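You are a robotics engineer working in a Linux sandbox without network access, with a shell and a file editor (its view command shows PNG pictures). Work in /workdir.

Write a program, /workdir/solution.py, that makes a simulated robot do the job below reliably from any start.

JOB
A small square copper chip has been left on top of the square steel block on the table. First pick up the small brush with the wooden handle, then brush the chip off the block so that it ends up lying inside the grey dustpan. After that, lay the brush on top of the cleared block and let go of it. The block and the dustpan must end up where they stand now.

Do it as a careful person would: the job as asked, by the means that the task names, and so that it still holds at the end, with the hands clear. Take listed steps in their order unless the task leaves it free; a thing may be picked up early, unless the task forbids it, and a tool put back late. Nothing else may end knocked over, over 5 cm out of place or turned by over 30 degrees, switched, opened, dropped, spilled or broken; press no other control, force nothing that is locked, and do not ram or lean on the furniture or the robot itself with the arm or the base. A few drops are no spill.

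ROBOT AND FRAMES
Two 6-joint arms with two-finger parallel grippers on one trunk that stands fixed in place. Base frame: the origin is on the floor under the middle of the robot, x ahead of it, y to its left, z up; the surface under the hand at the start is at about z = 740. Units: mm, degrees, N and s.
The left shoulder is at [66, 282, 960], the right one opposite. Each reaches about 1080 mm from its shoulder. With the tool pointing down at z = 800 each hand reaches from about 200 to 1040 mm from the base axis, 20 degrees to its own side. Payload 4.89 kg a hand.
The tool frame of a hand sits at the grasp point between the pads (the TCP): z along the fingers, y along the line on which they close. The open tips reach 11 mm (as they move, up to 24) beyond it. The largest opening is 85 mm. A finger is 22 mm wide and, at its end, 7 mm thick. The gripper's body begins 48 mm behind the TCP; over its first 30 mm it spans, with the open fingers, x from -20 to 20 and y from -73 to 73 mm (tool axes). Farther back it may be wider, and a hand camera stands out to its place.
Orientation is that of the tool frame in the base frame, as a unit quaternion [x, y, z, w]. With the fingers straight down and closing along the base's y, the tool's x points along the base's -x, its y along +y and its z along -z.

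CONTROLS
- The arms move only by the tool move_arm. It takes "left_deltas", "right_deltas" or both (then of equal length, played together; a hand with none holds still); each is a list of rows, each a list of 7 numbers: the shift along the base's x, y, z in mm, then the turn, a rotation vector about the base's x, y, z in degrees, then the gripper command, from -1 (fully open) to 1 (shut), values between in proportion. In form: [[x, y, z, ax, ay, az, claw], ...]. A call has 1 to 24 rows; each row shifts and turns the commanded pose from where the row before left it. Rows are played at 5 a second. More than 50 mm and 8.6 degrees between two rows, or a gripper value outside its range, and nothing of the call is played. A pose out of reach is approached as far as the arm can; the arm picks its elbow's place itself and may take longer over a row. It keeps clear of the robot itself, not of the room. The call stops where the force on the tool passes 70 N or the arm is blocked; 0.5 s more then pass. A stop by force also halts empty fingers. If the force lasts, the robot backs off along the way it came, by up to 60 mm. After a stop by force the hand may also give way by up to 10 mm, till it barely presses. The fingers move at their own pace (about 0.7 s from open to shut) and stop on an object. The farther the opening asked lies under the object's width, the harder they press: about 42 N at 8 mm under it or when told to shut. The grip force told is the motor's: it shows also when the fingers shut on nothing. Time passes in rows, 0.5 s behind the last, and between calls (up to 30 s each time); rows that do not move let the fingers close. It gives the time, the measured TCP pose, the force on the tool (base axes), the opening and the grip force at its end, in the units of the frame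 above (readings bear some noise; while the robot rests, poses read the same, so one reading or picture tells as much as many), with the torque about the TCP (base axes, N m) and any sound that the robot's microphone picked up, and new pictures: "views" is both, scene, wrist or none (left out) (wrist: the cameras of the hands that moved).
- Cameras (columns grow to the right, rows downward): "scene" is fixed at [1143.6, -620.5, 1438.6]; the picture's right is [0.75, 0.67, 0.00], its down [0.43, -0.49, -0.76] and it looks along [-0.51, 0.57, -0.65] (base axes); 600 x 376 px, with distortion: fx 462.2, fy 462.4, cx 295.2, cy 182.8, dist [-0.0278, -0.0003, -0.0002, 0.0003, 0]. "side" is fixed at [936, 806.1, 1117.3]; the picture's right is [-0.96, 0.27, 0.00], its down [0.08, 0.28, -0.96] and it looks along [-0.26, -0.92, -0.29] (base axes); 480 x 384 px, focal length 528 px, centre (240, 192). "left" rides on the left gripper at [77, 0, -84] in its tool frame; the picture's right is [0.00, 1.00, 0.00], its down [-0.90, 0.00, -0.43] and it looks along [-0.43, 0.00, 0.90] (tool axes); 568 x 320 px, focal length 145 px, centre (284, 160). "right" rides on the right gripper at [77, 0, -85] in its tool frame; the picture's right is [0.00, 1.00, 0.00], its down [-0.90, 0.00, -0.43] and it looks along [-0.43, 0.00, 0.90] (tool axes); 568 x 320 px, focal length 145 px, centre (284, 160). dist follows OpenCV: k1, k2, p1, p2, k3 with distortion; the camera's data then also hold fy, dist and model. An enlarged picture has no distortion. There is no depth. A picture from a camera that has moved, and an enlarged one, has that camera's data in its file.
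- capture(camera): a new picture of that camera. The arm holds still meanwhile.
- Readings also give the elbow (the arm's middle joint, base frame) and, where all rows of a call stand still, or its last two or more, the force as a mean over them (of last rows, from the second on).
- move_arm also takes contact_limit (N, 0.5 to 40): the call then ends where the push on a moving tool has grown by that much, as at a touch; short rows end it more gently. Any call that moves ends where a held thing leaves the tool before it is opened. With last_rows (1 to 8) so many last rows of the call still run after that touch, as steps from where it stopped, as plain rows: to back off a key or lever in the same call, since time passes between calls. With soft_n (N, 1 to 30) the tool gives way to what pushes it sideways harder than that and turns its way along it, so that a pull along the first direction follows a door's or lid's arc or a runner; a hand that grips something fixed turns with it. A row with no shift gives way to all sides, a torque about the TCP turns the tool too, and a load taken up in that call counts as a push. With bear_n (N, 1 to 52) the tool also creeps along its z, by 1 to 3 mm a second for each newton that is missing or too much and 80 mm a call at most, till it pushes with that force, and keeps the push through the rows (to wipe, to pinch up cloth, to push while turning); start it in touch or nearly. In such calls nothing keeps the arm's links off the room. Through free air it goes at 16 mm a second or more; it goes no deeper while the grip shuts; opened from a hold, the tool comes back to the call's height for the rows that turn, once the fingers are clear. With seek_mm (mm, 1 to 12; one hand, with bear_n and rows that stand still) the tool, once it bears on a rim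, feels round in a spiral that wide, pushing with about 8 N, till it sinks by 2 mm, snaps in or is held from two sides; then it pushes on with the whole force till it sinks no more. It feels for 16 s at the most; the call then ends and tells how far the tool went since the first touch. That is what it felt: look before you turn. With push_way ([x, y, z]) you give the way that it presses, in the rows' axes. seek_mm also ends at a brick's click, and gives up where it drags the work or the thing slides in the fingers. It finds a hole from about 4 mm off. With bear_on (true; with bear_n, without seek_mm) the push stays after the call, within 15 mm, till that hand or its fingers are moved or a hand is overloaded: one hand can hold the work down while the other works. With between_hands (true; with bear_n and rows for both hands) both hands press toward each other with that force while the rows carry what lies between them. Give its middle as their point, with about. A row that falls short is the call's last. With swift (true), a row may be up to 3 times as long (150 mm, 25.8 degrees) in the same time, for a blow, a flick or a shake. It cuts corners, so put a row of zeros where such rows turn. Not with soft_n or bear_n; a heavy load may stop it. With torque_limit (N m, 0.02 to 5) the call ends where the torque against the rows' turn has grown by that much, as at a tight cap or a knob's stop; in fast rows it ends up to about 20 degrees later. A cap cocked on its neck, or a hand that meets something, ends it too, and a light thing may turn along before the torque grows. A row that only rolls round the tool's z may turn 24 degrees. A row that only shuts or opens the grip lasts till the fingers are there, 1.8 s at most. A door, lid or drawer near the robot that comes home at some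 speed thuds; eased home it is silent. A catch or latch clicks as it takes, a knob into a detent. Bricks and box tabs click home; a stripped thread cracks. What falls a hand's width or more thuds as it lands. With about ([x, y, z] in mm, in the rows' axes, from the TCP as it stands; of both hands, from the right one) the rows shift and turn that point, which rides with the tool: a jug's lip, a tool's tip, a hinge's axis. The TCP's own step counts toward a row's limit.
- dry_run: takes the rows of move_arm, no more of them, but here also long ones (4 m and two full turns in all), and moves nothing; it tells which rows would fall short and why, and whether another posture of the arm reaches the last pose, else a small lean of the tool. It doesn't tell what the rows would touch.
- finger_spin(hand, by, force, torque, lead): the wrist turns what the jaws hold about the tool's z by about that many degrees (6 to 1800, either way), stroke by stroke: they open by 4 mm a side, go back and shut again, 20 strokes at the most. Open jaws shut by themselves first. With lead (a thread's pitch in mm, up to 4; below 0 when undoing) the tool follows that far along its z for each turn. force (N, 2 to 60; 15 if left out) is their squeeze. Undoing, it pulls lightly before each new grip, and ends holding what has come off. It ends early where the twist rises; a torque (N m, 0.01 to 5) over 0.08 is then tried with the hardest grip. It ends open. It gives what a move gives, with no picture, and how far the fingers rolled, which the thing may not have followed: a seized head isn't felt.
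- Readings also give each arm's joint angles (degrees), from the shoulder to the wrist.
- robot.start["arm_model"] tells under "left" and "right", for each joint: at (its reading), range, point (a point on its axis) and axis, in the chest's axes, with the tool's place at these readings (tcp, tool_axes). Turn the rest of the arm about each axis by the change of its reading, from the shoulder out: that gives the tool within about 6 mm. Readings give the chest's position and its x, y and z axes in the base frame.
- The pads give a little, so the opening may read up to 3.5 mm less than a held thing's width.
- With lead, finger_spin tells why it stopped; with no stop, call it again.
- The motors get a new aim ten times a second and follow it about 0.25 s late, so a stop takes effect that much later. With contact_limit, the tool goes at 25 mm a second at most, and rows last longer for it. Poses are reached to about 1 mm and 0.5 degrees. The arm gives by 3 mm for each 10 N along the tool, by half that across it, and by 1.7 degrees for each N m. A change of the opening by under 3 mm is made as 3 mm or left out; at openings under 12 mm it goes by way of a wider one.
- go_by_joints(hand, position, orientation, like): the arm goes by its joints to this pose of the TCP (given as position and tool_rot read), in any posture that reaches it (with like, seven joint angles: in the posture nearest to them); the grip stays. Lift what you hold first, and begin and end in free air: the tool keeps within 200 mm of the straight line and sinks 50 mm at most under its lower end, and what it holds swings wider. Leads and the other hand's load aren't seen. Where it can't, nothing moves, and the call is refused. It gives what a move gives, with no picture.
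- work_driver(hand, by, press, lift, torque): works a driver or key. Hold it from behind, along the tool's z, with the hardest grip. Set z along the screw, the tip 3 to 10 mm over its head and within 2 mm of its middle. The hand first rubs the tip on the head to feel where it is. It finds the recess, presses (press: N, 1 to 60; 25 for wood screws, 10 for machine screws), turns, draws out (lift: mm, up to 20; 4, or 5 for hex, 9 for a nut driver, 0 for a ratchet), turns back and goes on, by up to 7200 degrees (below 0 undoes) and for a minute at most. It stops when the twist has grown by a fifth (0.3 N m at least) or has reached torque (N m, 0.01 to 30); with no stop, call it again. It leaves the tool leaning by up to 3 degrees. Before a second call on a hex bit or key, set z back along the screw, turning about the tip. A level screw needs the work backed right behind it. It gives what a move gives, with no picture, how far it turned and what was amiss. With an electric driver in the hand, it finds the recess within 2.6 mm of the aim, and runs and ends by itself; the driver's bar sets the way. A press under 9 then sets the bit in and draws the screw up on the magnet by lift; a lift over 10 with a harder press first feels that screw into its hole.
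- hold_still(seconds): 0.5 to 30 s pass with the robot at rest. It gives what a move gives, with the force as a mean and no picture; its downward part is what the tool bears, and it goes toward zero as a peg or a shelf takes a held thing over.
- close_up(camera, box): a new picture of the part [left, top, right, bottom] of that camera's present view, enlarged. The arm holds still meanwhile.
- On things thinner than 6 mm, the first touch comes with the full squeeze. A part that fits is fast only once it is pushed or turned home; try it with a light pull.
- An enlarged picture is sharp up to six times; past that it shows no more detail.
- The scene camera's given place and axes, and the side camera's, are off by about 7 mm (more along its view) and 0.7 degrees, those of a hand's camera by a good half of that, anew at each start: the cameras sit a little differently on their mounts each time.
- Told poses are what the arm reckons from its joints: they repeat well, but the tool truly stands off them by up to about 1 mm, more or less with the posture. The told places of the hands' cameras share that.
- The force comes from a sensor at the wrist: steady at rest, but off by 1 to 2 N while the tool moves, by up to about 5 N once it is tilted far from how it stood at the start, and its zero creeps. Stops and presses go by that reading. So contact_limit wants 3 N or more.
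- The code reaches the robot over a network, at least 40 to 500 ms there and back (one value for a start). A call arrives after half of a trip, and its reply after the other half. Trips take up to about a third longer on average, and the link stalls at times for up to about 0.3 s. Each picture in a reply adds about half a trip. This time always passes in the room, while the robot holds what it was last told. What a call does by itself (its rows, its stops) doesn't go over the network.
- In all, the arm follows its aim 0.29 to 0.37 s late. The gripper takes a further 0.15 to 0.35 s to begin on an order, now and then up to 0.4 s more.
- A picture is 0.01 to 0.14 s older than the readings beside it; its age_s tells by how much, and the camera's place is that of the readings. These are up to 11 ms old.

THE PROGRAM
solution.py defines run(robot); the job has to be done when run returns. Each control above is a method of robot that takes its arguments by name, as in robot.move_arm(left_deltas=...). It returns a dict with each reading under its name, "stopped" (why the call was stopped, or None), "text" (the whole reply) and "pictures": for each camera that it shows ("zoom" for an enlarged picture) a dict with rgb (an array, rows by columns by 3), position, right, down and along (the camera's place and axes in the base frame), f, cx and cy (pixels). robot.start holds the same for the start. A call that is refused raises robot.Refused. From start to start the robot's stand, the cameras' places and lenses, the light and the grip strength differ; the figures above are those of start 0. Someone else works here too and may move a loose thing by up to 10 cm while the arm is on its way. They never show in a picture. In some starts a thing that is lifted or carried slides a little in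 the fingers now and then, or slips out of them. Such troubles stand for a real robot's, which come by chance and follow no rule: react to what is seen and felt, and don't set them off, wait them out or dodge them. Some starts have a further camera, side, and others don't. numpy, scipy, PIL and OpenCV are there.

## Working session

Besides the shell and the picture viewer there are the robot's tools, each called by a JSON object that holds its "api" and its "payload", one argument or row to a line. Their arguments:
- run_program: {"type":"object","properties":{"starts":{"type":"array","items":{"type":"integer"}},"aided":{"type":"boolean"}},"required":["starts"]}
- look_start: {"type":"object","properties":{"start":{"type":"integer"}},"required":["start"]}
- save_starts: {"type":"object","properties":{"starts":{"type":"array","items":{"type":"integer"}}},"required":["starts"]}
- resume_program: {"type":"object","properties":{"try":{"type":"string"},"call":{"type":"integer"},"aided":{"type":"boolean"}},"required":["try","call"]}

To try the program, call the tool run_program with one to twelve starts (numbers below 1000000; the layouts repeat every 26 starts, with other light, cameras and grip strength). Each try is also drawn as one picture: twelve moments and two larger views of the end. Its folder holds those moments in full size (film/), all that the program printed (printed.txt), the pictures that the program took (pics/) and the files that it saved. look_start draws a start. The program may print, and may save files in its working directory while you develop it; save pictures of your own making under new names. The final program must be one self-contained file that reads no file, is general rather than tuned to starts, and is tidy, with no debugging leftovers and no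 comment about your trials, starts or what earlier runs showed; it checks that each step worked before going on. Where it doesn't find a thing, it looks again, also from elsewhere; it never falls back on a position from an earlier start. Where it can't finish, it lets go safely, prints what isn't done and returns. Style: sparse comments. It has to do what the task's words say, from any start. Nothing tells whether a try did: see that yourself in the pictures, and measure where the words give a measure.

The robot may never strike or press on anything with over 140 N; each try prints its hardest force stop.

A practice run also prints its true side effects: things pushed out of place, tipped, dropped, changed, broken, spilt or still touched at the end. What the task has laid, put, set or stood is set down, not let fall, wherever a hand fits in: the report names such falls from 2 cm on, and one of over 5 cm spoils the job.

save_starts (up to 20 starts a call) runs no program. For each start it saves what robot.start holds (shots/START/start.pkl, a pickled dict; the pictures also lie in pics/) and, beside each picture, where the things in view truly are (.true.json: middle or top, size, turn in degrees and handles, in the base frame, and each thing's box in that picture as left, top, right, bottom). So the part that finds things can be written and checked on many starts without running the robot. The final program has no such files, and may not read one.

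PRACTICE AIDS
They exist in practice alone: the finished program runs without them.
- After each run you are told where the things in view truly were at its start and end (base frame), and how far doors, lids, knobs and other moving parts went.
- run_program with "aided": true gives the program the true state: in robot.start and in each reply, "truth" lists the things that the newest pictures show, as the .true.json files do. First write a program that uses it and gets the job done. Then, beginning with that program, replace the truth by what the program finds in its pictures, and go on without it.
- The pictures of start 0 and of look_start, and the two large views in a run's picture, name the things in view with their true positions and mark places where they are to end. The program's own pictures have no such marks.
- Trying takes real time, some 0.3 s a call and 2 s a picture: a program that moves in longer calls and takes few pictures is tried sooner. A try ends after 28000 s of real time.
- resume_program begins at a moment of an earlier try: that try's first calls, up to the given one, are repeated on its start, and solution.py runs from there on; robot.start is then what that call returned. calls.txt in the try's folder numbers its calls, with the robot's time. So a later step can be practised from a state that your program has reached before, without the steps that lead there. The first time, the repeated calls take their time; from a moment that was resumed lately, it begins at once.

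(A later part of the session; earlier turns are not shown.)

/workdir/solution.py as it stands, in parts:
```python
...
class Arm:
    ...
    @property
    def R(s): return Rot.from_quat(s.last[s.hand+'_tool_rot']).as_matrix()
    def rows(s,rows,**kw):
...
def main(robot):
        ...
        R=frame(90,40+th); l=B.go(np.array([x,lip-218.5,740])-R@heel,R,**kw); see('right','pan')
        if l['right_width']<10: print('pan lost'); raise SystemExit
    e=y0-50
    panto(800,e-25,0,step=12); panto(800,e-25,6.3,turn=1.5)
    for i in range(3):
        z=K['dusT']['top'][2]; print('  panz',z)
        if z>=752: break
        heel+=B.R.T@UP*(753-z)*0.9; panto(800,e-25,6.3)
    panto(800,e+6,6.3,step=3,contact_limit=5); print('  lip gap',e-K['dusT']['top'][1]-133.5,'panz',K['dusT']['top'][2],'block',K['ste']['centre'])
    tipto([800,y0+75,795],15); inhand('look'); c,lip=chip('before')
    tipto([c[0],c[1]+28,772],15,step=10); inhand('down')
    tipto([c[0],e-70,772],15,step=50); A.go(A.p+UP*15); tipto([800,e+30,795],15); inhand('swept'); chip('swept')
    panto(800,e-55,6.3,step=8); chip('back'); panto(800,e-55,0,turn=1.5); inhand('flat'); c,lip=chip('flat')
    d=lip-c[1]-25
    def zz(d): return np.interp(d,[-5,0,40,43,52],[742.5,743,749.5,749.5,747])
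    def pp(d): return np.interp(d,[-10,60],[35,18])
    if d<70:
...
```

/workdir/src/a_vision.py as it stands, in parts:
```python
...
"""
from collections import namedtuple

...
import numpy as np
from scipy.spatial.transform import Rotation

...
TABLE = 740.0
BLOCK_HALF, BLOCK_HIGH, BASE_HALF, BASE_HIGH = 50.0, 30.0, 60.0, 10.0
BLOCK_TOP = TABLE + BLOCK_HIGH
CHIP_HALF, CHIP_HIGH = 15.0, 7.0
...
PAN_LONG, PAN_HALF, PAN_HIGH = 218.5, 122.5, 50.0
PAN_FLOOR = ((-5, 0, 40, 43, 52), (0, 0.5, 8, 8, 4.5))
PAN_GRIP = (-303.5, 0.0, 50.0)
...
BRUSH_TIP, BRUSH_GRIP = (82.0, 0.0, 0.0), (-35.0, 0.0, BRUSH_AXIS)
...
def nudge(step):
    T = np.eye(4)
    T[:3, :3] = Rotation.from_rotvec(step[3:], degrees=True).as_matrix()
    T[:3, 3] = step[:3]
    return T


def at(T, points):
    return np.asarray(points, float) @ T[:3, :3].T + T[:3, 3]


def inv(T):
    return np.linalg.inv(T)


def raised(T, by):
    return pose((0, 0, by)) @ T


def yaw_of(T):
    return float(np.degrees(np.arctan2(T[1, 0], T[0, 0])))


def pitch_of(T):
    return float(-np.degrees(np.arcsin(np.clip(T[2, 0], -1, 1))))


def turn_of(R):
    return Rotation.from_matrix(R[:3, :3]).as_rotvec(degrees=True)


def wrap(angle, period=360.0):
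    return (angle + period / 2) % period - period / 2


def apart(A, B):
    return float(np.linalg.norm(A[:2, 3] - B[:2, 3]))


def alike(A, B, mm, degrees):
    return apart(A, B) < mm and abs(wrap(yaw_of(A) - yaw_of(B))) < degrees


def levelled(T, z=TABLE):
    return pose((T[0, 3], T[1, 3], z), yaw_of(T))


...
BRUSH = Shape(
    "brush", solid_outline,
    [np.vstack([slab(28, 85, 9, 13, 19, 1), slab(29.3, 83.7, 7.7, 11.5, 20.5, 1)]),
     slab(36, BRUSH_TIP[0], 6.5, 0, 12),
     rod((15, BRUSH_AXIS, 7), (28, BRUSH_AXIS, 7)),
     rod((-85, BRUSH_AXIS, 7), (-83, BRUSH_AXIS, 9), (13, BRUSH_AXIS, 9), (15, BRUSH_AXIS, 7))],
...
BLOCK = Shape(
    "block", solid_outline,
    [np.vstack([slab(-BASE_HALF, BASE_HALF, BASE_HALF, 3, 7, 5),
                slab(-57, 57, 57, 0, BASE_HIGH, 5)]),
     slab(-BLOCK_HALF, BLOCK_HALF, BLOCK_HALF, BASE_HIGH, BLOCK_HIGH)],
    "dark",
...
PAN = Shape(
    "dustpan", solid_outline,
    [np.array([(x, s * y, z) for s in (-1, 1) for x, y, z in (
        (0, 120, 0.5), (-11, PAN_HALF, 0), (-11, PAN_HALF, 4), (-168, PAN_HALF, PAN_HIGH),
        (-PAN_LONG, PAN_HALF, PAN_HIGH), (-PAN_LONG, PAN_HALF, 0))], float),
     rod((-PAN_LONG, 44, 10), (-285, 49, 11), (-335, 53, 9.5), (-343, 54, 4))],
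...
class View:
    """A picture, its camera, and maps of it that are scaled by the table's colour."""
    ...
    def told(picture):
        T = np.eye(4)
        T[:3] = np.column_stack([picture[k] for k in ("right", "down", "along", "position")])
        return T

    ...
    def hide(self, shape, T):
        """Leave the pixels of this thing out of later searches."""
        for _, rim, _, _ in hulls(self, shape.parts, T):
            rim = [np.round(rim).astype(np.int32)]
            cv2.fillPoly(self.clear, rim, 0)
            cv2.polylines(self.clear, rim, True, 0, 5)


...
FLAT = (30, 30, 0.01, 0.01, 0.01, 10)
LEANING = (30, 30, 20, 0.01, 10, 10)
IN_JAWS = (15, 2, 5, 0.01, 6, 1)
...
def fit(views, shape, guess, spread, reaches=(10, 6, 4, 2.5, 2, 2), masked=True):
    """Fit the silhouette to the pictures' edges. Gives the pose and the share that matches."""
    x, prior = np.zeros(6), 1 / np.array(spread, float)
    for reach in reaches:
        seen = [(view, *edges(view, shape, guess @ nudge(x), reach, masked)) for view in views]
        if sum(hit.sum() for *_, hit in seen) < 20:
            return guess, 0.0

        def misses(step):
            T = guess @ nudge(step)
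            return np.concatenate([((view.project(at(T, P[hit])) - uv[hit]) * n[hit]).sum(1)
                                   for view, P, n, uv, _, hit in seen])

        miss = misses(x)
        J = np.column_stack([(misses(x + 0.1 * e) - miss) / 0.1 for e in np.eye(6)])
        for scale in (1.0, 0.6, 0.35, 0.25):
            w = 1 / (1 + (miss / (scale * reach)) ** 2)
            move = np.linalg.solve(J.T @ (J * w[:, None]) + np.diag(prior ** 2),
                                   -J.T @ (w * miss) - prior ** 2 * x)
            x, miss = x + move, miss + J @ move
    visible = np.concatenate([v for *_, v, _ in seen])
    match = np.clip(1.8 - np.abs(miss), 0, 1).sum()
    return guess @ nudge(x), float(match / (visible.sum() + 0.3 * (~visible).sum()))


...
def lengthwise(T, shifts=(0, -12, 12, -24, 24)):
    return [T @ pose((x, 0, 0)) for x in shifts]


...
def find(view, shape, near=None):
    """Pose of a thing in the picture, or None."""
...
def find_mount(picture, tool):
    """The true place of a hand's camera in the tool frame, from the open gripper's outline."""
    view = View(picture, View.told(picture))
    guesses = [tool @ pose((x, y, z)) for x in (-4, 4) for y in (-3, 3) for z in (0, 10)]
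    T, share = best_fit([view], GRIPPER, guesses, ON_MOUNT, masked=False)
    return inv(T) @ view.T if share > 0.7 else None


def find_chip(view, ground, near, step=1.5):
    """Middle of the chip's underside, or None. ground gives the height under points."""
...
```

```bash
cd /workdir && cat > src/b_control.py <<'EOF'


# ---------------------------------------------------------------- moving

class Setback(Exception):
    """A step went wrong and can be tried anew."""


class Blocked(Setback):
    """A hand did not get where it was sent."""


class Unfinished(Exception):
    """The job cannot be completed."""


def hand_pose(place, heading, tilt):
    """Fingers down, with their tips leaning toward the heading."""
    return pose(place, heading, -tilt) @ np.diag([1.0, -1.0, -1.0, 1.0])


def backed(tool, by):
    return tool @ pose((0, 0, -by))


class Body:
    """The robot, its two hands and its latest readings."""

    def __init__(self, robot):
        self.robot, self.readings = robot, robot.start
        self.left, self.right = Hand(self, "left", -172.0), Hand(self, "right", 172.0)

    def move(self, **request):
        try:
            self.readings = self.robot.move_arm(**request)
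        except self.robot.Refused as why:
            raise Blocked(f"a move was refused ({why})") from why
        for hand in (self.left, self.right):
            if hand.load is not None and hand.reading("width") < 8:
                hand.load = None
                raise Setback(f"the {hand.side} hand lost its hold")
        return self.readings["stopped"]

    def picture(self, camera):
        return self.robot.capture(camera=camera)["pictures"][camera]

    def fixed_views(self):
        for camera in ("scene", "side"):
            if camera in self.robot.start["pictures"]:
                yield View(self.picture(camera))


class Hand:
    SAFE_HEIGHT = TABLE + 120

    def __init__(self, body, side, middle):
        """middle: the heading in the middle of the wrist's range."""
        self.body, self.side, self.middle = body, side, middle
        self.claw = -1.0
        self.load = None  # pose of the held thing in the tool frame
        picture = body.robot.start["pictures"][side]
        self.mount, self.calibrated = inv(self.pose) @ View.told(picture), False
        self.calibrate(picture)

    def reading(self, name):
        return self.body.readings[f"{self.side}_{name}"]

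    @property
    def pose(self):
        T = pose(self.reading("position"))
        T[:3, :3] = Rotation.from_quat(self.reading("tool_rot")).as_matrix()
        return T

    def calibrate(self, picture):
        if not self.calibrated and self.reading("width") > 83:
            mount = find_mount(picture, self.pose)
            if mount is not None:
                self.mount, self.calibrated = mount, True

    def play(self, steps, **options):
        rows = [[*map(float, step), self.claw] for step in steps]
        return self.body.move(**{f"{self.side}_deltas": rows}, **options)

    def steps(self, start, goal, mm, degrees):
        """Even steps between two poses, swinging the way round that the wrist allows."""
        swing = wrap(yaw_of(goal) - self.middle) - wrap(yaw_of(start) - self.middle)
        lean = turn_of(inv(pose(yaw=swing) @ start) @ goal)
        shift = goal[:3, 3] - start[:3, 3]
        n = int(np.ceil(max(np.linalg.norm(shift) / mm,
                            np.hypot(swing, np.linalg.norm(lean)) / degrees, 1)))
        way = [pose(yaw=swing * s) @ start @ nudge([0, 0, 0, *(lean * s)])
               for s in np.linspace(0, 1, n + 1)]
        return [[*(shift / n), *turn_of(b @ inv(a))] for a, b in zip(way, way[1:])]

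    def go(self, *goals, mm=40.0, degrees=6.0, guard=None):
        """Move through these poses. With a guard (N), gives False if it met something."""
        steps = [step for start, goal in zip((self.pose, *goals), goals)
                 for step in self.steps(start, goal, mm, degrees)]
        options = {} if guard is None else {"contact_limit": guard}
        for first in range(0, len(steps), 24):
            stopped = self.play(steps[first:first + 24], **options)
            if stopped and guard is not None:
                return False
            if stopped:
                raise Blocked(f"the {self.side} hand was stopped")
        miss = inv(goals[-1]) @ self.pose
        if np.linalg.norm(miss[:3, 3]) > 10 or np.linalg.norm(turn_of(miss)) > 6:
            raise Blocked(f"the {self.side} hand fell short")
        return True

    def travel(self, goal):
        """Move the empty hand, keeping above all that stands on the table."""
        over = [raised(T, self.SAFE_HEIGHT - T[2, 3]) for T in (self.pose, goal)
                if T[2, 3] < self.SAFE_HEIGHT]
        self.go(*over, goal)

    def look(self):
        self.play(np.zeros((1, 6)))
        picture = self.body.picture(self.side)
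        self.calibrate(picture)
        return View(picture, self.pose @ self.mount)

    def shut_on(self, thing, width):
        self.claw = 1.0
        self.play(np.zeros((2, 6)))
        if abs(self.reading("width") - width) > 6:
            raise Setback(f"the {self.side} hand got no proper hold")
        self.load = inv(self.pose) @ thing

    def release(self):
        self.claw, self.load = -0.1, None
        self.play(np.zeros((2, 6)))
        self.go(backed(self.pose, 80), mm=20)

    def sink(self, depth):
        """Lower in small steps till the load touches down. Gives how far it went, or None."""
        def step(by):
            self.play([(0, 0, -by, 0, 0, 0), *np.zeros((3, 6))])
            return self.reading("mean force")[2]

        top, free = self.pose[2, 3], step(0)
        while top - self.pose[2, 3] < depth:
            push = step(1.5) - free
            if push > 0.8:
                return top - self.pose[2, 3] - min(1.5, 0.6 * push)
        return None


# ---------------------------------------------------------------- the job

BRUSH_PITCH = 15.0
HOVER = BLOCK_TOP + 18
LIP_HEIGHT = BLOCK_TOP - 4.5
DOCKED_GAP, FREE_GAP = 3.0, 25.0
WELL_INSIDE, AIM_INSIDE = 80.0, 120.0


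def brush_grasp(brush):
    tilt = 45 - max(pitch_of(brush), 0)
    return backed(hand_pose(at(brush, BRUSH_GRIP) + (0, 0, 5), yaw_of(brush), tilt), 12)


def brush_stance(brush):
    return hand_pose(at(levelled(brush, max(brush[2, 3], TABLE)), (-145, 0, 76)), yaw_of(brush), 45)


def block_stance(block):
    return hand_pose(at(levelled(block), (-65, 0, 120)), yaw_of(block), 10)


def pan_grasp(pan):
    return backed(hand_pose(at(pan, PAN_GRIP), yaw_of(pan), 40 - pitch_of(pan)), 2)


def pan_stance(pan):
    return backed(pan_grasp(levelled(pan)), 90)


def tipped(pan, lip):
    """The pan standing on its heel, with its lip at this height."""
    return pose((*pan[:2, 3], lip), yaw_of(pan), -np.degrees(np.arcsin((lip - TABLE) / PAN_LONG)))


def brush_at(tip, heading):
    return pose(tip, heading, BRUSH_PITCH) @ inv(pose(BRUSH_TIP))


class Job:
    def __init__(self, robot):
        self.body = Body(robot)
        self.left, self.right = self.body.left, self.body.right
        self.brush = self.block = self.pan = self.chip = None
        self.brush_home = self.pan_home = None
        self.first_hold, self.hold_bias = None, np.eye(4)
        self.surveyed = self.chip_in = self.laid = False
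        self.pan_back = True

    # ------------------------------------------------------------ finding

    def recognise(self, view, shape, near=None):
        """Like find; the block's x axis is turned toward the pan."""
        T = find(view, shape, near)
        if T is not None and shape is BLOCK:
            T = levelled(T) @ pose(yaw=90 * round((yaw_of(self.pan) + 180 - yaw_of(T)) / 90))
        return T

    def vantages(self, hand):
        yield from self.body.fixed_views()
        out = 1 if hand is self.left else -1
        for x, y in ((680, 300), (700, 50), (850, 150)):
            hand.travel(hand_pose((x, out * y, TABLE + 220), 180, 0))
            yield hand.look()

    def sightings(self, hand, shape, known=None):
        """Rough poses of a thing: where it last was, then as seen from more and more places."""
        if known is not None:
            yield known
        for view in self.vantages(hand):
            T = self.recognise(view, shape)
            if T is not None:
                yield T
        raise Unfinished(f"the {shape.name} was not found")

    def approach(self, hand, shape, stance, known=None):
        """Bring the hand close to a thing. Gives its pose as seen from there, and that view."""
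        for guess in self.sightings(hand, shape, known):
            for _ in range(4):
                try:
                    hand.travel(stance(guess))
                except Blocked:
                    break
                view = hand.look()
                found = self.recognise(view, shape, guess)
                if found is None:
                    break
                if alike(found, guess, 15, 8):
                    return found, view
                guess = found

    def survey(self):
        self.pan = levelled(next(self.sightings(self.right, PAN)))
        self.block, _ = self.approach(self.left, BLOCK, block_stance)
        self.chip = at(self.block, (0, 0, BLOCK_HIGH))
        self.surveyed = True

    def ground(self, points):
        """Height of what lies under these points."""
        reach = np.abs(at(inv(self.block), points)[..., :2]).max(-1)
        local = at(inv(levelled(self.pan)), points)
        depth = -local[..., 0]
        floor = self.pan[2, 3] - depth * self.pan[2, 0] + np.interp(depth, *PAN_FLOOR)
        in_pan = (depth > 0) & (depth < PAN_LONG) & (np.abs(local[..., 1]) < PAN_HALF)
        return np.select([reach < BLOCK_HALF, in_pan, reach < BASE_HALF],
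                         [BLOCK_TOP, floor, TABLE + BASE_HIGH], TABLE)

    def chip_depth(self):
        """How far inside the pan's lip the chip lies."""
        x, y, _ = at(inv(self.pan), self.chip)
        return -x if abs(y) < PAN_HALF and -x < PAN_LONG else -np.inf

    def see_chip(self, views):
        for view in views:
            if self.brush is not None:
                view.hide(BRUSH, self.brush)
            chip = find_chip(view, self.ground, self.chip)
            if chip is not None:
                self.chip = chip
                return True
        return False

    # ------------------------------------------------------------ the brush

    def resting(self, views, brush):
        """The brush's pose from several views, level if it lies so."""
        brush, _ = fit(views, BRUSH, brush, LEANING)
        level = float(self.ground(brush[:3, 3]))
        if abs(brush[2, 3] - level) < 8 and abs(pitch_of(brush)) < 6:
            brush, _ = best_fit(views, BRUSH, lengthwise(levelled(brush, level)), FLAT)
        return brush

    def locate_brush(self):
        brush, view = self.approach(self.left, BRUSH, brush_stance, self.brush)
        self.left.go(self.left.pose @ pose((0, 45, 0)))
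        self.brush = self.resting([view, self.left.look()], brush)

    def take_brush(self):
        hand = self.left
        self.locate_brush()
        grasp = brush_grasp(self.brush)
        hand.claw = -0.1
        for distance, guard in ((45, None), (0, 6)):
            free = hand.go(backed(grasp, distance), mm=25 if guard is None else 5, guard=guard)
            seen, share = fit([hand.look()], BRUSH, self.brush, FLAT, masked=False)
            if not free or share < 0.55 or not alike(seen, self.brush, 7, 5):
                hand.go(backed(hand.pose, 60))
                raise Setback("the brush is not where it was")
        hand.shut_on(self.brush, 18)
        self.first_hold = hand.load
        if self.brush_home is None:
            self.brush_home = levelled(self.brush)
            seen, share = self.held_brush(hand.look())
            if share > 0.6:
                self.hold_bias = inv(seen) @ hand.pose @ hand.load

    def held_brush(self, view):
        T = self.left.pose @ self.left.load
        guesses = [T @ pose((x, 0, 0), 0, pitch) for x in (0, -10, 10) for pitch in (0, 6)]
        return best_fit([view], BRUSH, guesses, IN_JAWS, masked=False)

    def check_hold(self):
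        """See how the brush sits in the fingers, and put it down if it has slid too far."""
        hand = self.left
        view = hand.look()
        seen, share = self.held_brush(view)
        if share > 0.6:
            self.brush = seen @ self.hold_bias
            hand.load = inv(hand.pose) @ self.brush
            slide = inv(self.first_hold @ pose(BRUSH_GRIP)) @ hand.load @ pose(BRUSH_GRIP)
            if abs(slide[0, 3]) < 15 and abs(slide[2, 3]) < 7 and abs(pitch_of(slide)) < 15:
                return view
        self.park_brush()
        raise Setback("the brush slid in the fingers")

    def carry(self, *goals, **how):
        hand, load = self.left, self.left.load
        try:
            return hand.go(*(goal @ inv(load) for goal in goals), **how)
        finally:
            self.brush = hand.pose @ load

    def carry_over(self, goal):
        """Carry the brush there, just high enough to pass over the block and the chip."""
        def lack(T):
            return HOVER - at(T, [BRUSH_TIP, np.negative(BRUSH_TIP)])[:, 2].min()

        here = self.left.pose @ self.left.load
        self.carry(*(raised(T, lack(T)) for T in (here, goal) if lack(T) > 2), goal, mm=25)

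    def park_brush(self):
        self.carry_over(raised(self.brush_home, 30))
        self.left.go(brush_grasp(self.brush_home), mm=5, guard=8)
        self.brush = self.brush_home
        self.left.release()

    def hover(self):
        """Hold the brush behind the block, and check the hold there. Gives the view."""
        back = min(at(inv(self.block), self.chip)[0], 0) - 85
        self.carry_over(brush_at(at(self.block, (back, 0, HOVER - TABLE)), yaw_of(self.block)))
        return self.check_hold()

    def touch_down(self, goal):
        """Set the brush down at this pose by feel. Gives how much higher it met the surface."""
        self.carry_over(raised(goal, 7))
        sunk = self.left.sink(15)
        if sunk is None:
            raise Setback("the brush met nothing to rest on")
        return 7 - sunk

    def lay_brush(self):
        if self.left.load is None:
            self.take_brush()
        self.hover()
        goal = self.block @ pose((-3, 0, BLOCK_HIGH))
        self.touch_down(goal)
        self.brush = goal
        self.left.release()
        self.locate_brush()
        self.laid = apart(self.brush, goal) < 15 and abs(self.brush[2, 3] - BLOCK_TOP) < 5
        if not self.laid:
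            raise Setback("the brush does not lie on the block")

    # ------------------------------------------------------------ the pan

    def see_pan(self, expected):
        view = self.right.look()
        guesses = [expected, *(tipped(expected, expected[2, 3] + by) for by in (-12, -6, 6))]
        pan, share = best_fit([view], PAN, guesses, LEANING)
        if share < 0.5:
            self.right.release()
            raise Setback("the dustpan is not where it should be")
        heel = at(pan, (-PAN_LONG, 0, 0))[2]
        self.pan = tipped(pan, max(pan[2, 3], TABLE)) if heel < TABLE + 3 else pan
        if self.right.load is not None:
            self.right.load = inv(self.right.pose) @ self.pan
        return pan, view

    def take_pan(self):
        hand = self.right
        pan, _ = self.approach(hand, PAN, pan_stance, self.pan)
        pan = levelled(pan) if pan[2, 3] < TABLE + 7 else tipped(pan, pan[2, 3])
        hand.claw = 0.0
        hand.go(backed(pan_grasp(pan), 45), mm=25)
        free = hand.go(pan_grasp(pan), mm=5, guard=6)
        seen, _ = self.see_pan(pan)
        if not free or not alike(seen, pan, 8, 3):
            hand.release()
            raise Setback("the dustpan is not where it was")
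        if self.pan_home is None:
            # It still stands flat on the table, which gives the camera's height and pitch.
            self.pan = self.pan_home = levelled(seen)
            hand.mount = inv(hand.pose) @ self.pan @ inv(seen) @ hand.pose @ hand.mount
        self.pan_back = False
        hand.shut_on(self.pan, 22)

    def hold_pan(self):
        if self.right.load is None:
            self.take_pan()
        self.see_pan(self.right.pose @ self.right.load)

    def move_pan(self, *goals, mm=10.0, guard=None):
        hand, load = self.right, self.right.load
        try:
            free = hand.go(*(goal @ inv(load) for goal in goals), mm=mm, degrees=1.5, guard=guard)
        finally:
            self.pan = hand.pose @ load
        self.see_pan(self.pan)
        return free

    def berth(self, gap):
        """The pan lying square to the block, its lip this far from it."""
        return self.block @ pose((BLOCK_HALF + gap, 0, 0), 180)

    def gap(self, pan):
        return -(inv(self.berth(0)) @ pan)[0, 3]

    def drawn_back(self, pan):
        return pose(self.block[:3, 0] * max(FREE_GAP - self.gap(pan), 0)) @ pan

    def lower_pan(self):
        for _ in range(4):
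            if self.pan[2, 3] < TABLE + 2:
                return
            free = self.drawn_back(self.pan)
            self.move_pan(free, levelled(free), mm=8)
        raise Setback("the dustpan does not lie flat")

    def slide_pan(self, goal):
        self.lower_pan()
        self.move_pan(self.drawn_back(levelled(self.pan)), self.drawn_back(goal), goal)

    def docked(self):
        return (alike(self.pan, self.berth(DOCKED_GAP), 6, 2)
                and abs(self.pan[2, 3] - LIP_HEIGHT) < 2.5)

    def dock_pan(self):
        for _ in range(10):
            gap = self.gap(self.pan)
            if gap > FREE_GAP + 8 or not alike(self.pan, self.berth(gap), 25, 6):
                self.slide_pan(self.berth(FREE_GAP))
            elif abs(self.pan[2, 3] - LIP_HEIGHT) > 1.5:
                self.move_pan(tipped(self.berth(max(gap, DOCKED_GAP)), LIP_HEIGHT))
            elif not alike(self.pan, self.berth(DOCKED_GAP), 2.5, 1):
                free = self.move_pan(tipped(self.berth(DOCKED_GAP), LIP_HEIGHT), mm=4, guard=5)
                if not free and self.docked():
                    return
            else:
                return
        raise Setback("the dustpan does not stand at the block's edge")

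    def check_chip_in(self, view):
        self.chip = at(self.pan, (-AIM_INSIDE, 0, 0))
        seen = self.see_chip(chain([view], self.body.fixed_views()))
        self.chip_in = seen and self.chip_depth() > WELL_INSIDE - 10
        if not self.chip_in:
            raise Setback("the chip is not inside the dustpan")

    def put_pan_back(self):
        self.hold_pan()
        for _ in range(4):
            self.slide_pan(self.pan_home)
            if alike(self.pan, self.pan_home, 2.5, 1):
                break
        self.lower_pan()
        self.right.release()

    def return_pan(self):
        self.put_pan_back()
        pan, view = self.approach(self.right, PAN, pan_stance, self.pan)
        self.pan = levelled(pan)
        self.pan_back = alike(self.pan, self.pan_home, 10, 3)
        self.check_chip_in(view)
        if not self.pan_back:
            raise Setback("the dustpan is not back in its place")

    # ------------------------------------------------------------ sweeping

    def chip_views(self, first):
        yield first
        yield self.right.look()
        for side in (60, -60):
            self.carry_over(raised(self.brush, 25) @ pose((0, side, 0)))
            yield self.left.look()

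    def stroke(self):
        side = at(inv(self.pan), self.chip)[1]
        way = (at(self.pan, (-AIM_INSIDE, np.clip(side, -70, 70), 0)) - self.chip) * (1, 1, 0)
        heading, length = np.degrees(np.arctan2(way[1], way[0])), np.linalg.norm(way)
        lead = 2 * CHIP_HALF + 4
        run = np.arange(-lead - 60, length - CHIP_HALF)
        line = self.chip + run[:, None] * way / length
        # The brush's sloping underside has to clear what its tip has passed.
        slope = np.tan(np.radians(BRUSH_PITCH)) * run
        line[:, 2] = np.maximum.accumulate(self.ground(line) + slope) - slope
        line = line[run >= -lead]
        offset = self.touch_down(brush_at(line[0], heading))
        line[:, 2] = maximum_filter1d(line[:, 2], STROKE // 2) + offset + 1.5
        path = [brush_at(line[0], heading), *(brush_at(tip, heading) for tip in line[::-STROKE][::-1])]
        self.carry(*path, mm=49)

    def sweep(self):
        if self.left.load is None:
            self.take_brush()
        view = self.hover()
        if self.right.load is not None:
            self.hold_pan()
        if not self.see_chip(self.chip_views(view)):
            raise Setback("the chip is not in sight")
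        self.chip_in = self.chip_depth() > WELL_INSIDE
        if self.chip_in:
            return
        if self.chip_depth() < 0 and self.chip[2] < BLOCK_TOP - 10:
            raise Unfinished("the chip fell on the table")
        if self.right.load is not None and self.docked():
            self.stroke()
        else:
            self.hold_pan()
            self.dock_pan()

    # ------------------------------------------------------------ the whole

    def next_step(self):
        for done, step in ((self.surveyed, self.survey), (self.chip_in, self.sweep),
                           (self.pan_back, self.return_pan), (self.laid, self.lay_brush)):
            if not done:
                return step
        return None

    def work(self):
        for _ in range(30):
            step = self.next_step()
            if step is None:
                return
            try:
                for hand in (self.left, self.right):
                    if hand.claw == 1 and hand.load is None:
                        hand.release()
                step()
            except Setback as why:
                print(f"Trying again: {why}.")
        raise Unfinished("too many steps went wrong")

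    def leave(self):
        """Put down whatever is still held and lift both hands clear."""
        for hand, put_down in ((self.right, self.put_pan_back), (self.left, self.park_brush)):
            with suppress(Setback):
                if hand.load is not None:
                    put_down()
            with suppress(Setback):
                if hand.claw == 1:
                    hand.release()
                hand.go(raised(hand.pose, max(TABLE + 200 - hand.pose[2, 3], 0)))

    def undone(self):
        return [what for done, what in ((self.chip_in, "the chip is not in the dustpan"),
                                        (self.pan_back, "the dustpan may be out of place"),
                                        (self.laid, "the brush is not on the block")) if not done]


STROKE = 20


def run(robot):
    job = Job(robot)
    try:
        job.work()
    except Unfinished as why:
        print(f"Stopping: {why}.")
    job.leave()
    print("Not done: " + "; ".join(job.undone()) + "." if job.undone() else "Done.")
EOF
sed -i 's/^from collections import namedtuple$/from collections import namedtuple\nfrom contextlib import suppress\nfrom itertools import chain/; s/^from scipy.spatial.transform import Rotation$/from scipy.ndimage import maximum_filter1d\nfrom scipy.spatial.transform import Rotation/' src/a_vision.py
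cat > dbg.py <<'EOF'


# ======== development only
import functools, pickle, time, traceback
np.set_printoptions(precision=1, suppress=True, linewidth=170)
K = {}
LOG = []
JOB = []
def _truth(r):
    for t in r.get('truth', []):
        K[t['name'][:3] + ('T' if 'top' in t else '')] = t
def _state(job):
    rb = job.body.robot
    if 'truth' not in rb.start: return ''
    _truth(rb.capture(camera='scene')); o = []
    if job.brush is not None and 'bra' in K:
        b = K['bra']; o.append('brush %s p%.0f/%d' % (at(job.brush, (0, 0, 10.3)) - b['centre'], pitch_of(job.brush), b['tilt']))
    if job.block is not None: o.append('block %s y%.1f' % (job.block[:2, 3] - K['ste']['centre'][:2], wrap(yaw_of(job.block) - K['ste']['yaw'], 90)))
    if job.pan is not None:
        t = K['dusT']; o.append('pan %s lip %.1f/%.1f' % (at(job.pan, (-133.5, 0, 5)) - t['top'], job.pan[2, 3], 740 + (t['top'][2] - 745) * 218.5 / 85))
    if job.chip is not None:
        c = np.array(K['cop']['centre']); t = K['dusT']; q = at(inv(pose(t['top'], t['yaw']) @ pose((133.5, 0, 0))), c)
        o.append('chip %s true in %.0f,%.0f z%d' % (job.chip + (0, 0, 3.5) - c, -q[0], q[1], c[2]))
    return ' | '.join(o)
def _wrap(name):
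    f = getattr(Job, name)
    @functools.wraps(f)
    def g(self, *a, **k):
        try:
            r = f(self, *a, **k)
        except Exception as e:
            print('  %6.1f %s RAISED %s' % (self.body.readings['clock'], name, e)); raise
        print('  %6.1f %-12s' % (self.body.readings['clock'], name), ('%.1f' % r if isinstance(r, float) else r if isinstance(r, bool) else ''), _state(self))
        return r
    setattr(Job, name, g)
for n in 'survey locate_brush take_brush check_hold touch_down take_pan move_pan see_chip stroke park_brush'.split(): _wrap(n)
_move = Body.move
def move(self, **k):
    try: return _move(self, **k)
    finally:
        if self.readings.get('stopped'): print('   STOP', self.readings['clock'], self.readings['stopped'][:110])
Body.move = move
_look = Hand.look
_pic = Body.picture
def picture(self, camera):
    r = self.robot.capture(camera=camera); _truth(r); p = r['pictures'][camera]
    j = JOB[0]
    LOG.append(dict(cam=camera, pic=p, clock=self.readings['clock'], K=dict(K), who=[f.name for f in traceback.extract_stack()[-8:-1] if f.name != 'g'],
                    tool={h.side: h.pose for h in (self.left, self.right)}, mount={h.side: h.mount for h in (self.left, self.right)},
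                    load={h.side: h.load for h in (self.left, self.right)}, brush=j.brush, block=j.block, pan=j.pan, chip=j.chip))
    return p
Body.picture = picture
_sink = Hand.sink
def sink(self, depth):
    p = self.play; F = []
    def play(*a, **k):
        r = p(*a, **k); F.append((self.pose[2, 3], self.reading('mean force')[2])); return r
    self.play = play
    try: return _sink(self, depth)
    finally:
        del self.play; F = np.array(F); print('     sink', ' '.join('%.1f:%.2f' % tuple(f) for f in F - F[0]))
Hand.sink = sink
_bf = best_fit
def best_fit(views, shape, guesses, spread, **how):
    r = _bf(views, shape, guesses, spread, **how)
    if r[1] < 0.66 and views[0].on_hand: print('     low share', shape.name, '%.2f' % r[1], traceback.extract_stack()[-2].name)
    return r
_init = Job.__init__
def init(self, robot):
    JOB[:] = [self]; _init(self, robot)
Job.__init__ = init
_run = run
def run(robot):
    _truth(robot.start)
    try: _run(robot)
    finally: pickle.dump(LOG, open('log.pkl', 'wb'))
EOF
cat > mk.sh <<'EOF'
#!/bin/sh
cd /workdir; cat src/a_vision.py src/b_control.py "$@" > solution.py; python3 -c "import ast;ast.parse(open('solution.py').read())"; wc -l solution.py
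EOF
chmod +x mk.sh; ./mk.sh dbg.py; df -h /workdir | tail -1
```

```text
1070 solution.py
/dev/vda        252G  2.3G   79G   3% /
```

{"api": "run_program", "payload": {
  "starts": [0,3],
  "aided": true
}}

```text
start 0: the program ran to its end; ended at 122 s after 129 calls; force stops 0; side effects: none; picture: runs/014_start0/film.png
truly, at the start (base frame, mm): brass brush middle [780.0, 185.0, 750.0], turned -180.0 degrees; copper offcut middle [800.0, -30.0, 773.0], turned 90.0 degrees; dustpan top [900.0, -270.0, 745.0], turned 90.0 degrees; steel bench block middle [800.0, -30.0, 755.0], turned 90.0 degrees; dustpan middle [900.0, -308.0, 772.0], turned 90.0 degrees
truly, at the end (base frame, mm): brass brush middle [799.0, -28.0, 780.0], turned -180.0 degrees; copper offcut middle [900.0, -254.0, 747.0], turned 91.0 degrees; dustpan top [900.0, -269.0, 745.0], turned 90.0 degrees; steel bench block middle [800.0, -30.0, 755.0], turned 90.0 degrees; dustpan middle [900.0, -307.0, 772.0], turned 90.0 degrees
3 -0.3] lip 759.8/760.6 | chip [-0.8 -0.5  0.5] true in -74,0 z773
    53.5 move_pan     True brush [ 0.5  1.6 -0.5] p14/15 | block [-0.3  1.8] y-0.0 | pan [-0.5  2.3  0.1] lip 766.1/765.7 | chip [-0.8 -0.5  0.5] true in -74,-1 z773
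    56.7 move_pan     True brush [ 0.5  1.6 -0.5] p14/15 | block [-0.3  1.8] y-0.0 | pan [-0.8  1.5  0.4] lip 766.7/765.7 | chip [-0.8 -0.5  0.5] true in -53,0 z773
    58.8 check_hold    brush [ 0.9  1.9 -0.1] p15/16 | block [-0.3  1.8] y-0.0 | pan [-0.8  1.5  0.4] lip 766.7/765.7 | chip [-0.8 -0.5  0.5] true in -53,0 z773
    60.1 see_chip     True brush [ 0.9  1.9 -0.1] p15/16 | block [-0.3  1.8] y-0.0 | pan [-1.1  1.4  0.2] lip 766.4/765.7 | chip [-0.8  0.1  0.5] true in -53,0 z773
     sink 0.0:0.00 -1.1:0.07 -2.2:0.74 -4.5:0.60 -5.5:0.10 -7.4:1.97
    71.0 touch_down   0.7 brush [0.8 1.8 7.3] p15/15 | block [-0.3  1.8] y-0.0 | pan [-1.1  1.4  0.2] lip 766.4/765.7 | chip [-0.8  0.1  0.5] true in -53,0 z773
    74.0 stroke        brush [ 0.9  1.6 -0.4] p16/16 | block [-0.3  1.8] y-0.0 | pan [-1.1  1.4  0.2] lip 766.4/765.7 | chip [ -1.8 172.1  14.5] true in 120,-1 z759
    78.1 check_hold    brush [ 0.5  1.5 -0.4] p15/15 | block [-0.3  1.8] y-0.0 | pan [-1.1  1.4  1.2] lip 766.4/763.1 | chip [ -1.8 172.1  15.5] true in 120,-1 z758
    80.5 see_chip     True brush [ 0.5  1.5 -0.4] p15/15 | block [-0.3  1.8] y-0.0 | pan [0.  1.5 0.6] lip 764.7/763.1 | chip [-0.1  2.   1.3] true in 120,-2 z758
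    85.2 move_pan     True brush [ 0.5  1.5 -0.4] p15/15 | block [-0.3  1.8] y-0.0 | pan [-0.5  1.8  0.5] lip 741.2/740.0 | chip [-1.1 24.  11.3] true in 120,-2 z748
    89.9 move_pan     True brush [ 0.5  2.5 -0.4] p15/15 | block [-0.3  1.8] y-0.0 | pan [-1.1  2.5  0. ] lip 740.0/740.0 | chip [-99.1  54.   12.3] true in 118,0 z747
    95.2 see_chip     True brush [ 0.5  1.5 -0.4] p15/15 | block [-0.3  1.8] y-0.0 | pan [-0.7  2.9  0. ] lip 740.0/740.0 | chip [0.4 1.6 1. ] true in 118,0 z747
    97.7 check_hold    brush [ 0.8  1.4 -0.8] p15/15 | block [-0.3  1.8] y-0.0 | pan [-0.7  2.9  0. ] lip 740.0/740.0 | chip [0.4 1.6 1. ] true in 118,0 z747
     sink 0.0:0.00 -1.3:-0.17 -2.6:-0.06 -3.8:-0.60 -6.2:-0.67 -7.3:0.55 -7.9:2.35
   110.6 touch_down   0.3 brush [0.9 1.9 6.6] p0/0 | block [-0.3  1.8] y-0.0 | pan [-0.7  2.9  0. ] lip 740.0/740.0 | chip [0.4 1.6 1. ] true in 118,0 z747
   118.7 locate_brush  brush [0.5 2.1 0.3] p-0/0 | block [-0.3  1.8] y-0.0 | pan [-0.7  2.9  0. ] lip 740.0/740.0 | chip [0.4 1.6 1. ] true in 118,0 z747
Done.

start 3: the program ran to its end; ended at 114 s after 132 calls; force stops 0; side effects: none; picture: runs/014_start3/film.png
truly, at the start (base frame, mm): brass brush middle [780.0, 185.0, 750.0], turned -180.0 degrees; copper offcut middle [800.0, -30.0, 773.0], turned 90.0 degrees; dustpan top [900.0, -270.0, 745.0], turned 90.0 degrees; steel bench block middle [800.0, -30.0, 755.0], turned 90.0 degrees
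truly, at the end (base frame, mm): brass brush middle [801.0, -29.0, 780.0], turned 180.0 degrees; copper offcut middle [892.0, -254.0, 747.0], turned 92.0 degrees; dustpan top [899.0, -270.0, 745.0], turned 91.0 degrees; steel bench block middle [800.0, -30.0, 755.0], turned 90.0 degrees; dustpan middle [900.0, -308.0, 772.0], turned 91.0 degrees
 z773
    55.0 move_pan     True brush [-0.2  3.   0. ] p15/15 | block [0.3 0.2] y0.0 | pan [-1.   2.9  0.2] lip 763.7/763.1 | chip [ 0.2 -2.2  0.5] true in -55,2 z773
    57.0 move_pan     True brush [-0.2  3.   0. ] p15/15 | block [0.3 0.2] y0.0 | pan [-1.   2.7 -0. ] lip 765.8/765.7 | chip [ 0.2 -2.2  0.5] true in -55,2 z773
    59.0 check_hold    brush [ 0.2  2.7 -0.1] p14/15 | block [0.3 0.2] y0.0 | pan [-1.   2.7 -0. ] lip 765.8/765.7 | chip [ 0.2 -2.2  0.5] true in -55,2 z773
    60.1 see_chip     True brush [ 0.2  2.7 -0.1] p14/15 | block [0.3 0.2] y0.0 | pan [-1.1  2.7 -0.1] lip 765.6/765.7 | chip [ 0.3 -2.3  0.5] true in -55,2 z773
     sink 0.0:0.00 -1.3:-0.13 -3.2:-0.16 -4.4:-0.20 -5.1:1.90
    69.3 touch_down   3.1 brush [-1.   2.2  4.8] p15/16 | block [0.3 0.2] y0.0 | pan [-1.1  2.7  0.9] lip 765.6/763.1 | chip [ 0.3 -2.3  0.5] true in -55,2 z773
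    72.2 stroke        brush [-0.2  2.7  0.3] p15/16 | block [0.3 0.2] y0.0 | pan [-1.1  2.7  0.9] lip 765.6/763.1 | chip [  1.3 172.7  15.5] true in 120,3 z758
    76.4 check_hold    brush [ 0.3  2.3 -0. ] p15/16 | block [0.3 0.2] y0.0 | pan [-1.1  2.7  0.9] lip 765.6/763.1 | chip [  1.3 172.7  15.5] true in 120,3 z758
    78.7 see_chip     True brush [ 0.3  2.3 -0. ] p15/16 | block [0.3 0.2] y0.0 | pan [-1.   2.7  0.2] lip 763.6/763.1 | chip [0.2 3.  0.8] true in 120,3 z758
    83.2 move_pan     True brush [ 0.3  2.3 -0. ] p15/16 | block [0.3 0.2] y0.0 | pan [-0.9  2.7 -0. ] lip 742.5/742.6 | chip [-0.8 25.  10.8] true in 120,2 z748
    85.4 move_pan     True brush [ 0.3  2.3 -0. ] p15/16 | block [0.3 0.2] y0.0 | pan [-1.6  1.9  0.1] lip 740.3/740.0 | chip [ 0.2 25.  11.8] true in 121,3 z747
    89.8 move_pan     True brush [ 0.3  2.3 -0. ] p15/16 | block [0.3 0.2] y0.0 | pan [-0.7  2.7  0.1] lip 740.4/740.0 | chip [-92.8  51.   11.8] true in 116,7 z747
    95.6 see_chip     True brush [ 0.3  2.3 -0. ] p15/16 | block [0.3 0.2] y0.0 | pan [0.2 3.  0. ] lip 740.0/740.0 | chip [-0.   3.4  1. ] true in 117,7 z747
    98.0 check_hold    brush [-0.1  2.8 -0.1] p15/16 | block [0.3 0.2] y0.0 | pan [0.2 3.  0. ] lip 740.0/740.0 | chip [-0.   3.4  1. ] true in 117,7 z747
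     sink 0.0:0.00 -0.5:1.37
   103.6 touch_down   7.3 brush [-0.3  2.5  3.1] p-0/5 | block [0.3 0.2] y0.0 | pan [0.2 3.  0. ] lip 740.0/740.0 | chip [-0.   3.4  1. ] true in 117,7 z747
   111.5 locate_brush  brush [0.5 2.3 0.3] p-0/0 | block [0.3 0.2] y0.0 | pan [0.2 3.  0. ] lip 740.0/740.0 | chip [-0.   3.4  1. ] true in 117,7 z747
Done.
```

```bash
cd /workdir && cat runs/014_start3/printed.txt | cut -c1-220; grep -n "mean" -r runs/0*/calls.txt | head -3
```

```text
     5.8 survey        block [0.3 0.2] y0.0 | pan [-8.8  1.6  0. ] lip 740.0/740.0 | chip [0.3 0.2 0.5] true in -106,100 z773
    12.6 locate_brush  brush [0.9 2.1 0.3] p-0/0 | block [0.3 0.2] y0.0 | pan [-8.8  1.6  0. ] lip 740.0/740.0 | chip [0.3 0.2 0.5] true in -106,100 z773
    21.7 take_brush    brush [-0.1  2.1 -0.7] p-0/0 | block [0.3 0.2] y0.0 | pan [-8.8  1.6  0. ] lip 740.0/740.0 | chip [0.3 0.2 0.5] true in -106,100 z773
    24.6 check_hold    brush [-0.2  2.   0. ] p15/15 | block [0.3 0.2] y0.0 | pan [-8.8  1.6  0. ] lip 740.0/740.0 | chip [0.3 0.2 0.5] true in -106,100 z773
    24.6 see_chip     True brush [-0.2  2.   0. ] p15/15 | block [0.3 0.2] y0.0 | pan [-8.8  1.6  0. ] lip 740.0/740.0 | chip [ 0.2 -2.2  0.5] true in -106,100 z773
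    37.5 take_pan      brush [-0.2  3.   0. ] p15/15 | block [0.3 0.2] y0.0 | pan [-0.7  2.3  0. ] lip 740.0/740.0 | chip [ 0.2 -2.2  0.5] true in -106,100 z773
    42.8 move_pan     True brush [-0.2  3.   0. ] p15/15 | block [0.3 0.2] y0.0 | pan [-0.4  2.1  0. ] lip 740.0/740.0 | chip [ 0.2 -2.2  0.5] true in -76,3 z773
    45.6 move_pan     True brush [-0.2  3.   0. ] p15/15 | block [0.3 0.2] y0.0 | pan [-0.9  2.6  0.6] lip 757.0/755.4 | chip [ 0.2 -2.2  0.5] true in -77,-4 z773
    47.9 move_pan     True brush [-0.2  3.   0. ] p15/15 | block [0.3 0.2] y0.0 | pan [-1.   2.8  0.7] lip 767.7/765.7 | chip [ 0.2 -2.2  0.5] true in -78,1 z773
    49.9 move_pan     True brush [-0.2  3.   0. ] p15/15 | block [0.3 0.2] y0.0 | pan [-1.2  3.   0.5] lip 767.0/765.7 | chip [ 0.2 -2.2  0.5] true in -78,1 z773
    51.9 move_pan     True brush [-0.2  3.   0. ] p15/15 | block [0.3 0.2] y0.0 | pan [-1.4  3.  -0.3] lip 765.1/765.7 | chip [ 0.2 -2.2  0.5] true in -78,1 z773
    55.0 move_pan     True brush [-0.2  3.   0. ] p15/15 | block [0.3 0.2] y0.0 | pan [-1.   2.9  0.2] lip 763.7/763.1 | chip [ 0.2 -2.2  0.5] true in -55,2 z773
    57.0 move_pan     True brush [-0.2  3.   0. ] p15/15 | block [0.3 0.2] y0.0 | pan [-1.   2.7 -0. ] lip 765.8/765.7 | chip [ 0.2 -2.2  0.5] true in -55,2 z773
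    59.0 check_hold    brush [ 0.2  2.7 -0.1] p14/15 | block [0.3 0.2] y0.0 | pan [-1.   2.7 -0. ] lip 765.8/765.7 | chip [ 0.2 -2.2  0.5] true in -55,2 z773
    60.1 see_chip     True brush [ 0.2  2.7 -0.1] p14/15 | block [0.3 0.2] y0.0 | pan [-1.1  2.7 -0.1] lip 765.6/765.7 | chip [ 0.3 -2.3  0.5] true in -55,2 z773
     sink 0.0:0.00 -1.3:-0.13 -3.2:-0.16 -4.4:-0.20 -5.1:1.90
    69.3 touch_down   3.1 brush [-1.   2.2  4.8] p15/16 | block [0.3 0.2] y0.0 | pan [-1.1  2.7  0.9] lip 765.6/763.1 | chip [ 0.3 -2.3  0.5] true in -55,2 z773
    72.2 stroke        brush [-0.2  2.7  0.3] p15/16 | block [0.3 0.2] y0.0 | pan [-1.1  2.7  0.9] lip 765.6/763.1 | chip [  1.3 172.7  15.5] true in 120,3 z758
    76.4 check_hold    brush [ 0.3  2.3 -0. ] p15/16 | block [0.3 0.2] y0.0 | pan [-1.1  2.7  0.9] lip 765.6/763.1 | chip [  1.3 172.7  15.5] true in 120,3 z758
    78.7 see_chip     True brush [ 0.3  2.3 -0. ] p15/16 | block [0.3 0.2] y0.0 | pan [-1.   2.7  0.2] lip 763.6/763.1 | chip [0.2 3.  0.8] true in 120,3 z758
    83.2 move_pan     True brush [ 0.3  2.3 -0. ] p15/16 | block [0.3 0.2] y0.0 | pan [-0.9  2.7 -0. ] lip 742.5/742.6 | chip [-0.8 25.  10.8] true in 120,2 z748
    85.4 move_pan     True brush [ 0.3  2.3 -0. ] p15/16 | block [0.3 0.2] y0.0 | pan [-1.6  1.9  0.1] lip 740.3/740.0 | chip [ 0.2 25.  11.8] true in 121,3 z747
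    89.8 move_pan     True brush [ 0.3  2.3 -0. ] p15/16 | block [0.3 0.2] y0.0 | pan [-0.7  2.7  0.1] lip 740.4/740.0 | chip [-92.8  51.   11.8] true in 116,7 z747
    95.6 see_chip     True brush [ 0.3  2.3 -0. ] p15/16 | block [0.3 0.2] y0.0 | pan [0.2 3.  0. ] lip 740.0/740.0 | chip [-0.   3.4  1. ] true in 117,7 z747
    98.0 check_hold    brush [-0.1  2.8 -0.1] p15/16 | block [0.3 0.2] y0.0 | pan [0.2 3.  0. ] lip 740.0/740.0 | chip [-0.   3.4  1. ] true in 117,7 z747
     sink 0.0:0.00 -0.5:1.37
   103.6 touch_down   7.3 brush [-0.3  2.5  3.1] p-0/5 | block [0.3 0.2] y0.0 | pan [0.2 3.  0. ] lip 740.0/740.0 | chip [-0.   3.4  1. ] true in 117,7 z747
   111.5 locate_brush  brush [0.5 2.3 0.3] p-0/0 | block [0.3 0.2] y0.0 | pan [0.2 3.  0. ] lip 740.0/740.0 | chip [-0.   3.4  1. ] true in 117,7 z747
Done.
```

View /workdir/runs/014_start3/film.png

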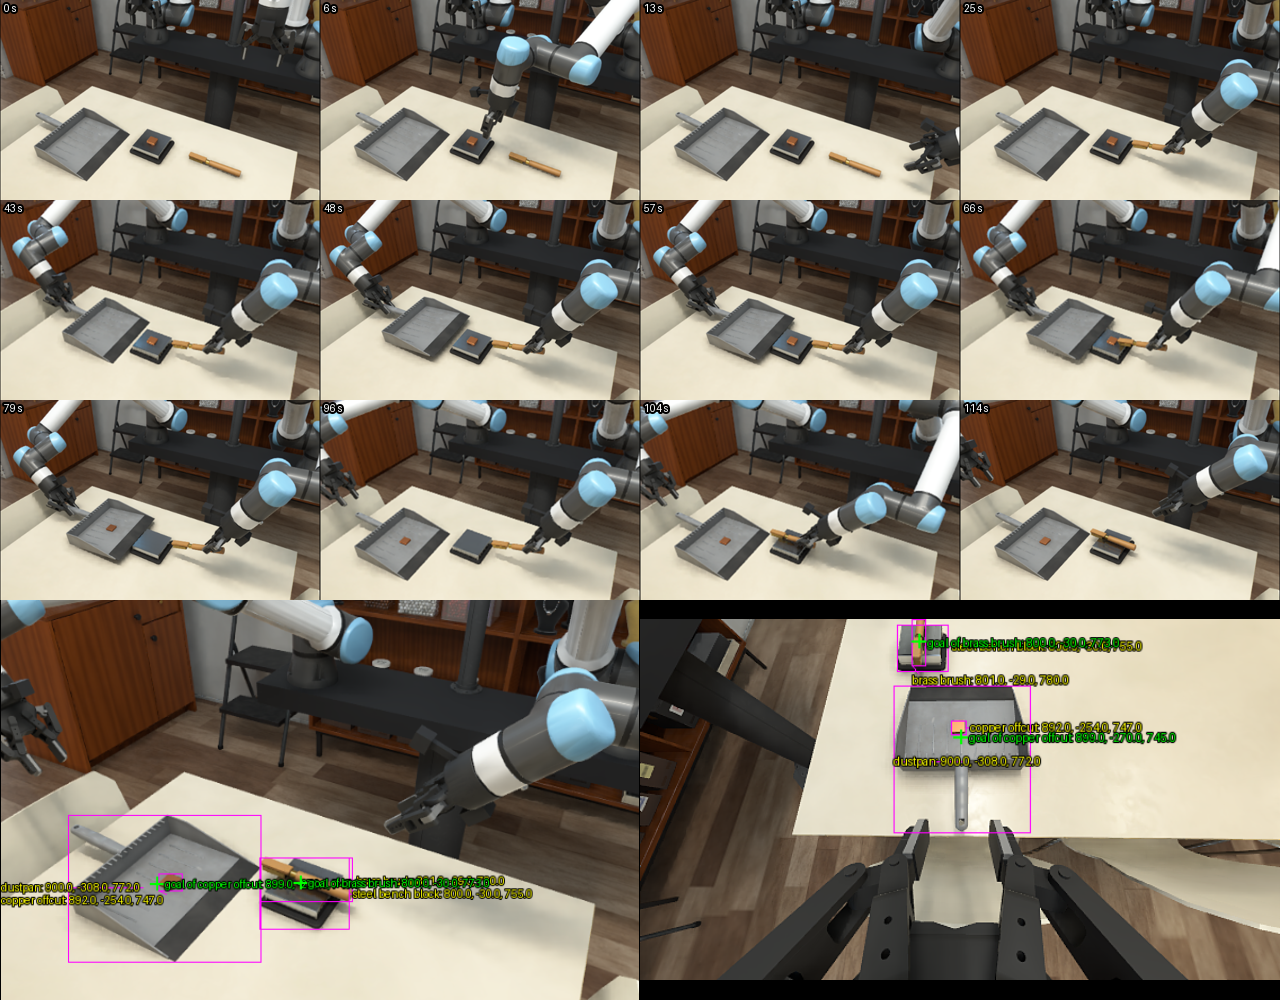

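```bash
cd /workdir && cat > x1.py <<'EOF'

def sink(self, depth):
    z0=self.pose[2,3]
    for i in range(8):
        self.play([(0,0,-1.5*(i>0),0,0,0),*np.zeros((3,6))])
        a=(self.pose[2,3]-z0,self.reading('contact_force')[2],self.reading('mean force')[2])
        o=[]
        for s in (0.5,0.5,1.0):
            r=self.body.robot.hold_still(seconds=s); o.append('%.1f %.2f %s'%(r['left_position'][2]-z0,r['left_contact_force'][2],r.get('left_mean force',[0,0,None])[2]))
        print('z %.1f end %.2f mean %.2f |'%a,' | '.join(o))
    print(r['text'])
    r=self.body.robot.move_arm(left_deltas=[[0]*6+[1]],views='wrist'); print(list(r['pictures']))
    raise Unfinished('test')
Hand.sink=sink
Job.leave=lambda s:None
EOF
./mk.sh dbg.py x1.py
```

```text
1085 solution.py
```

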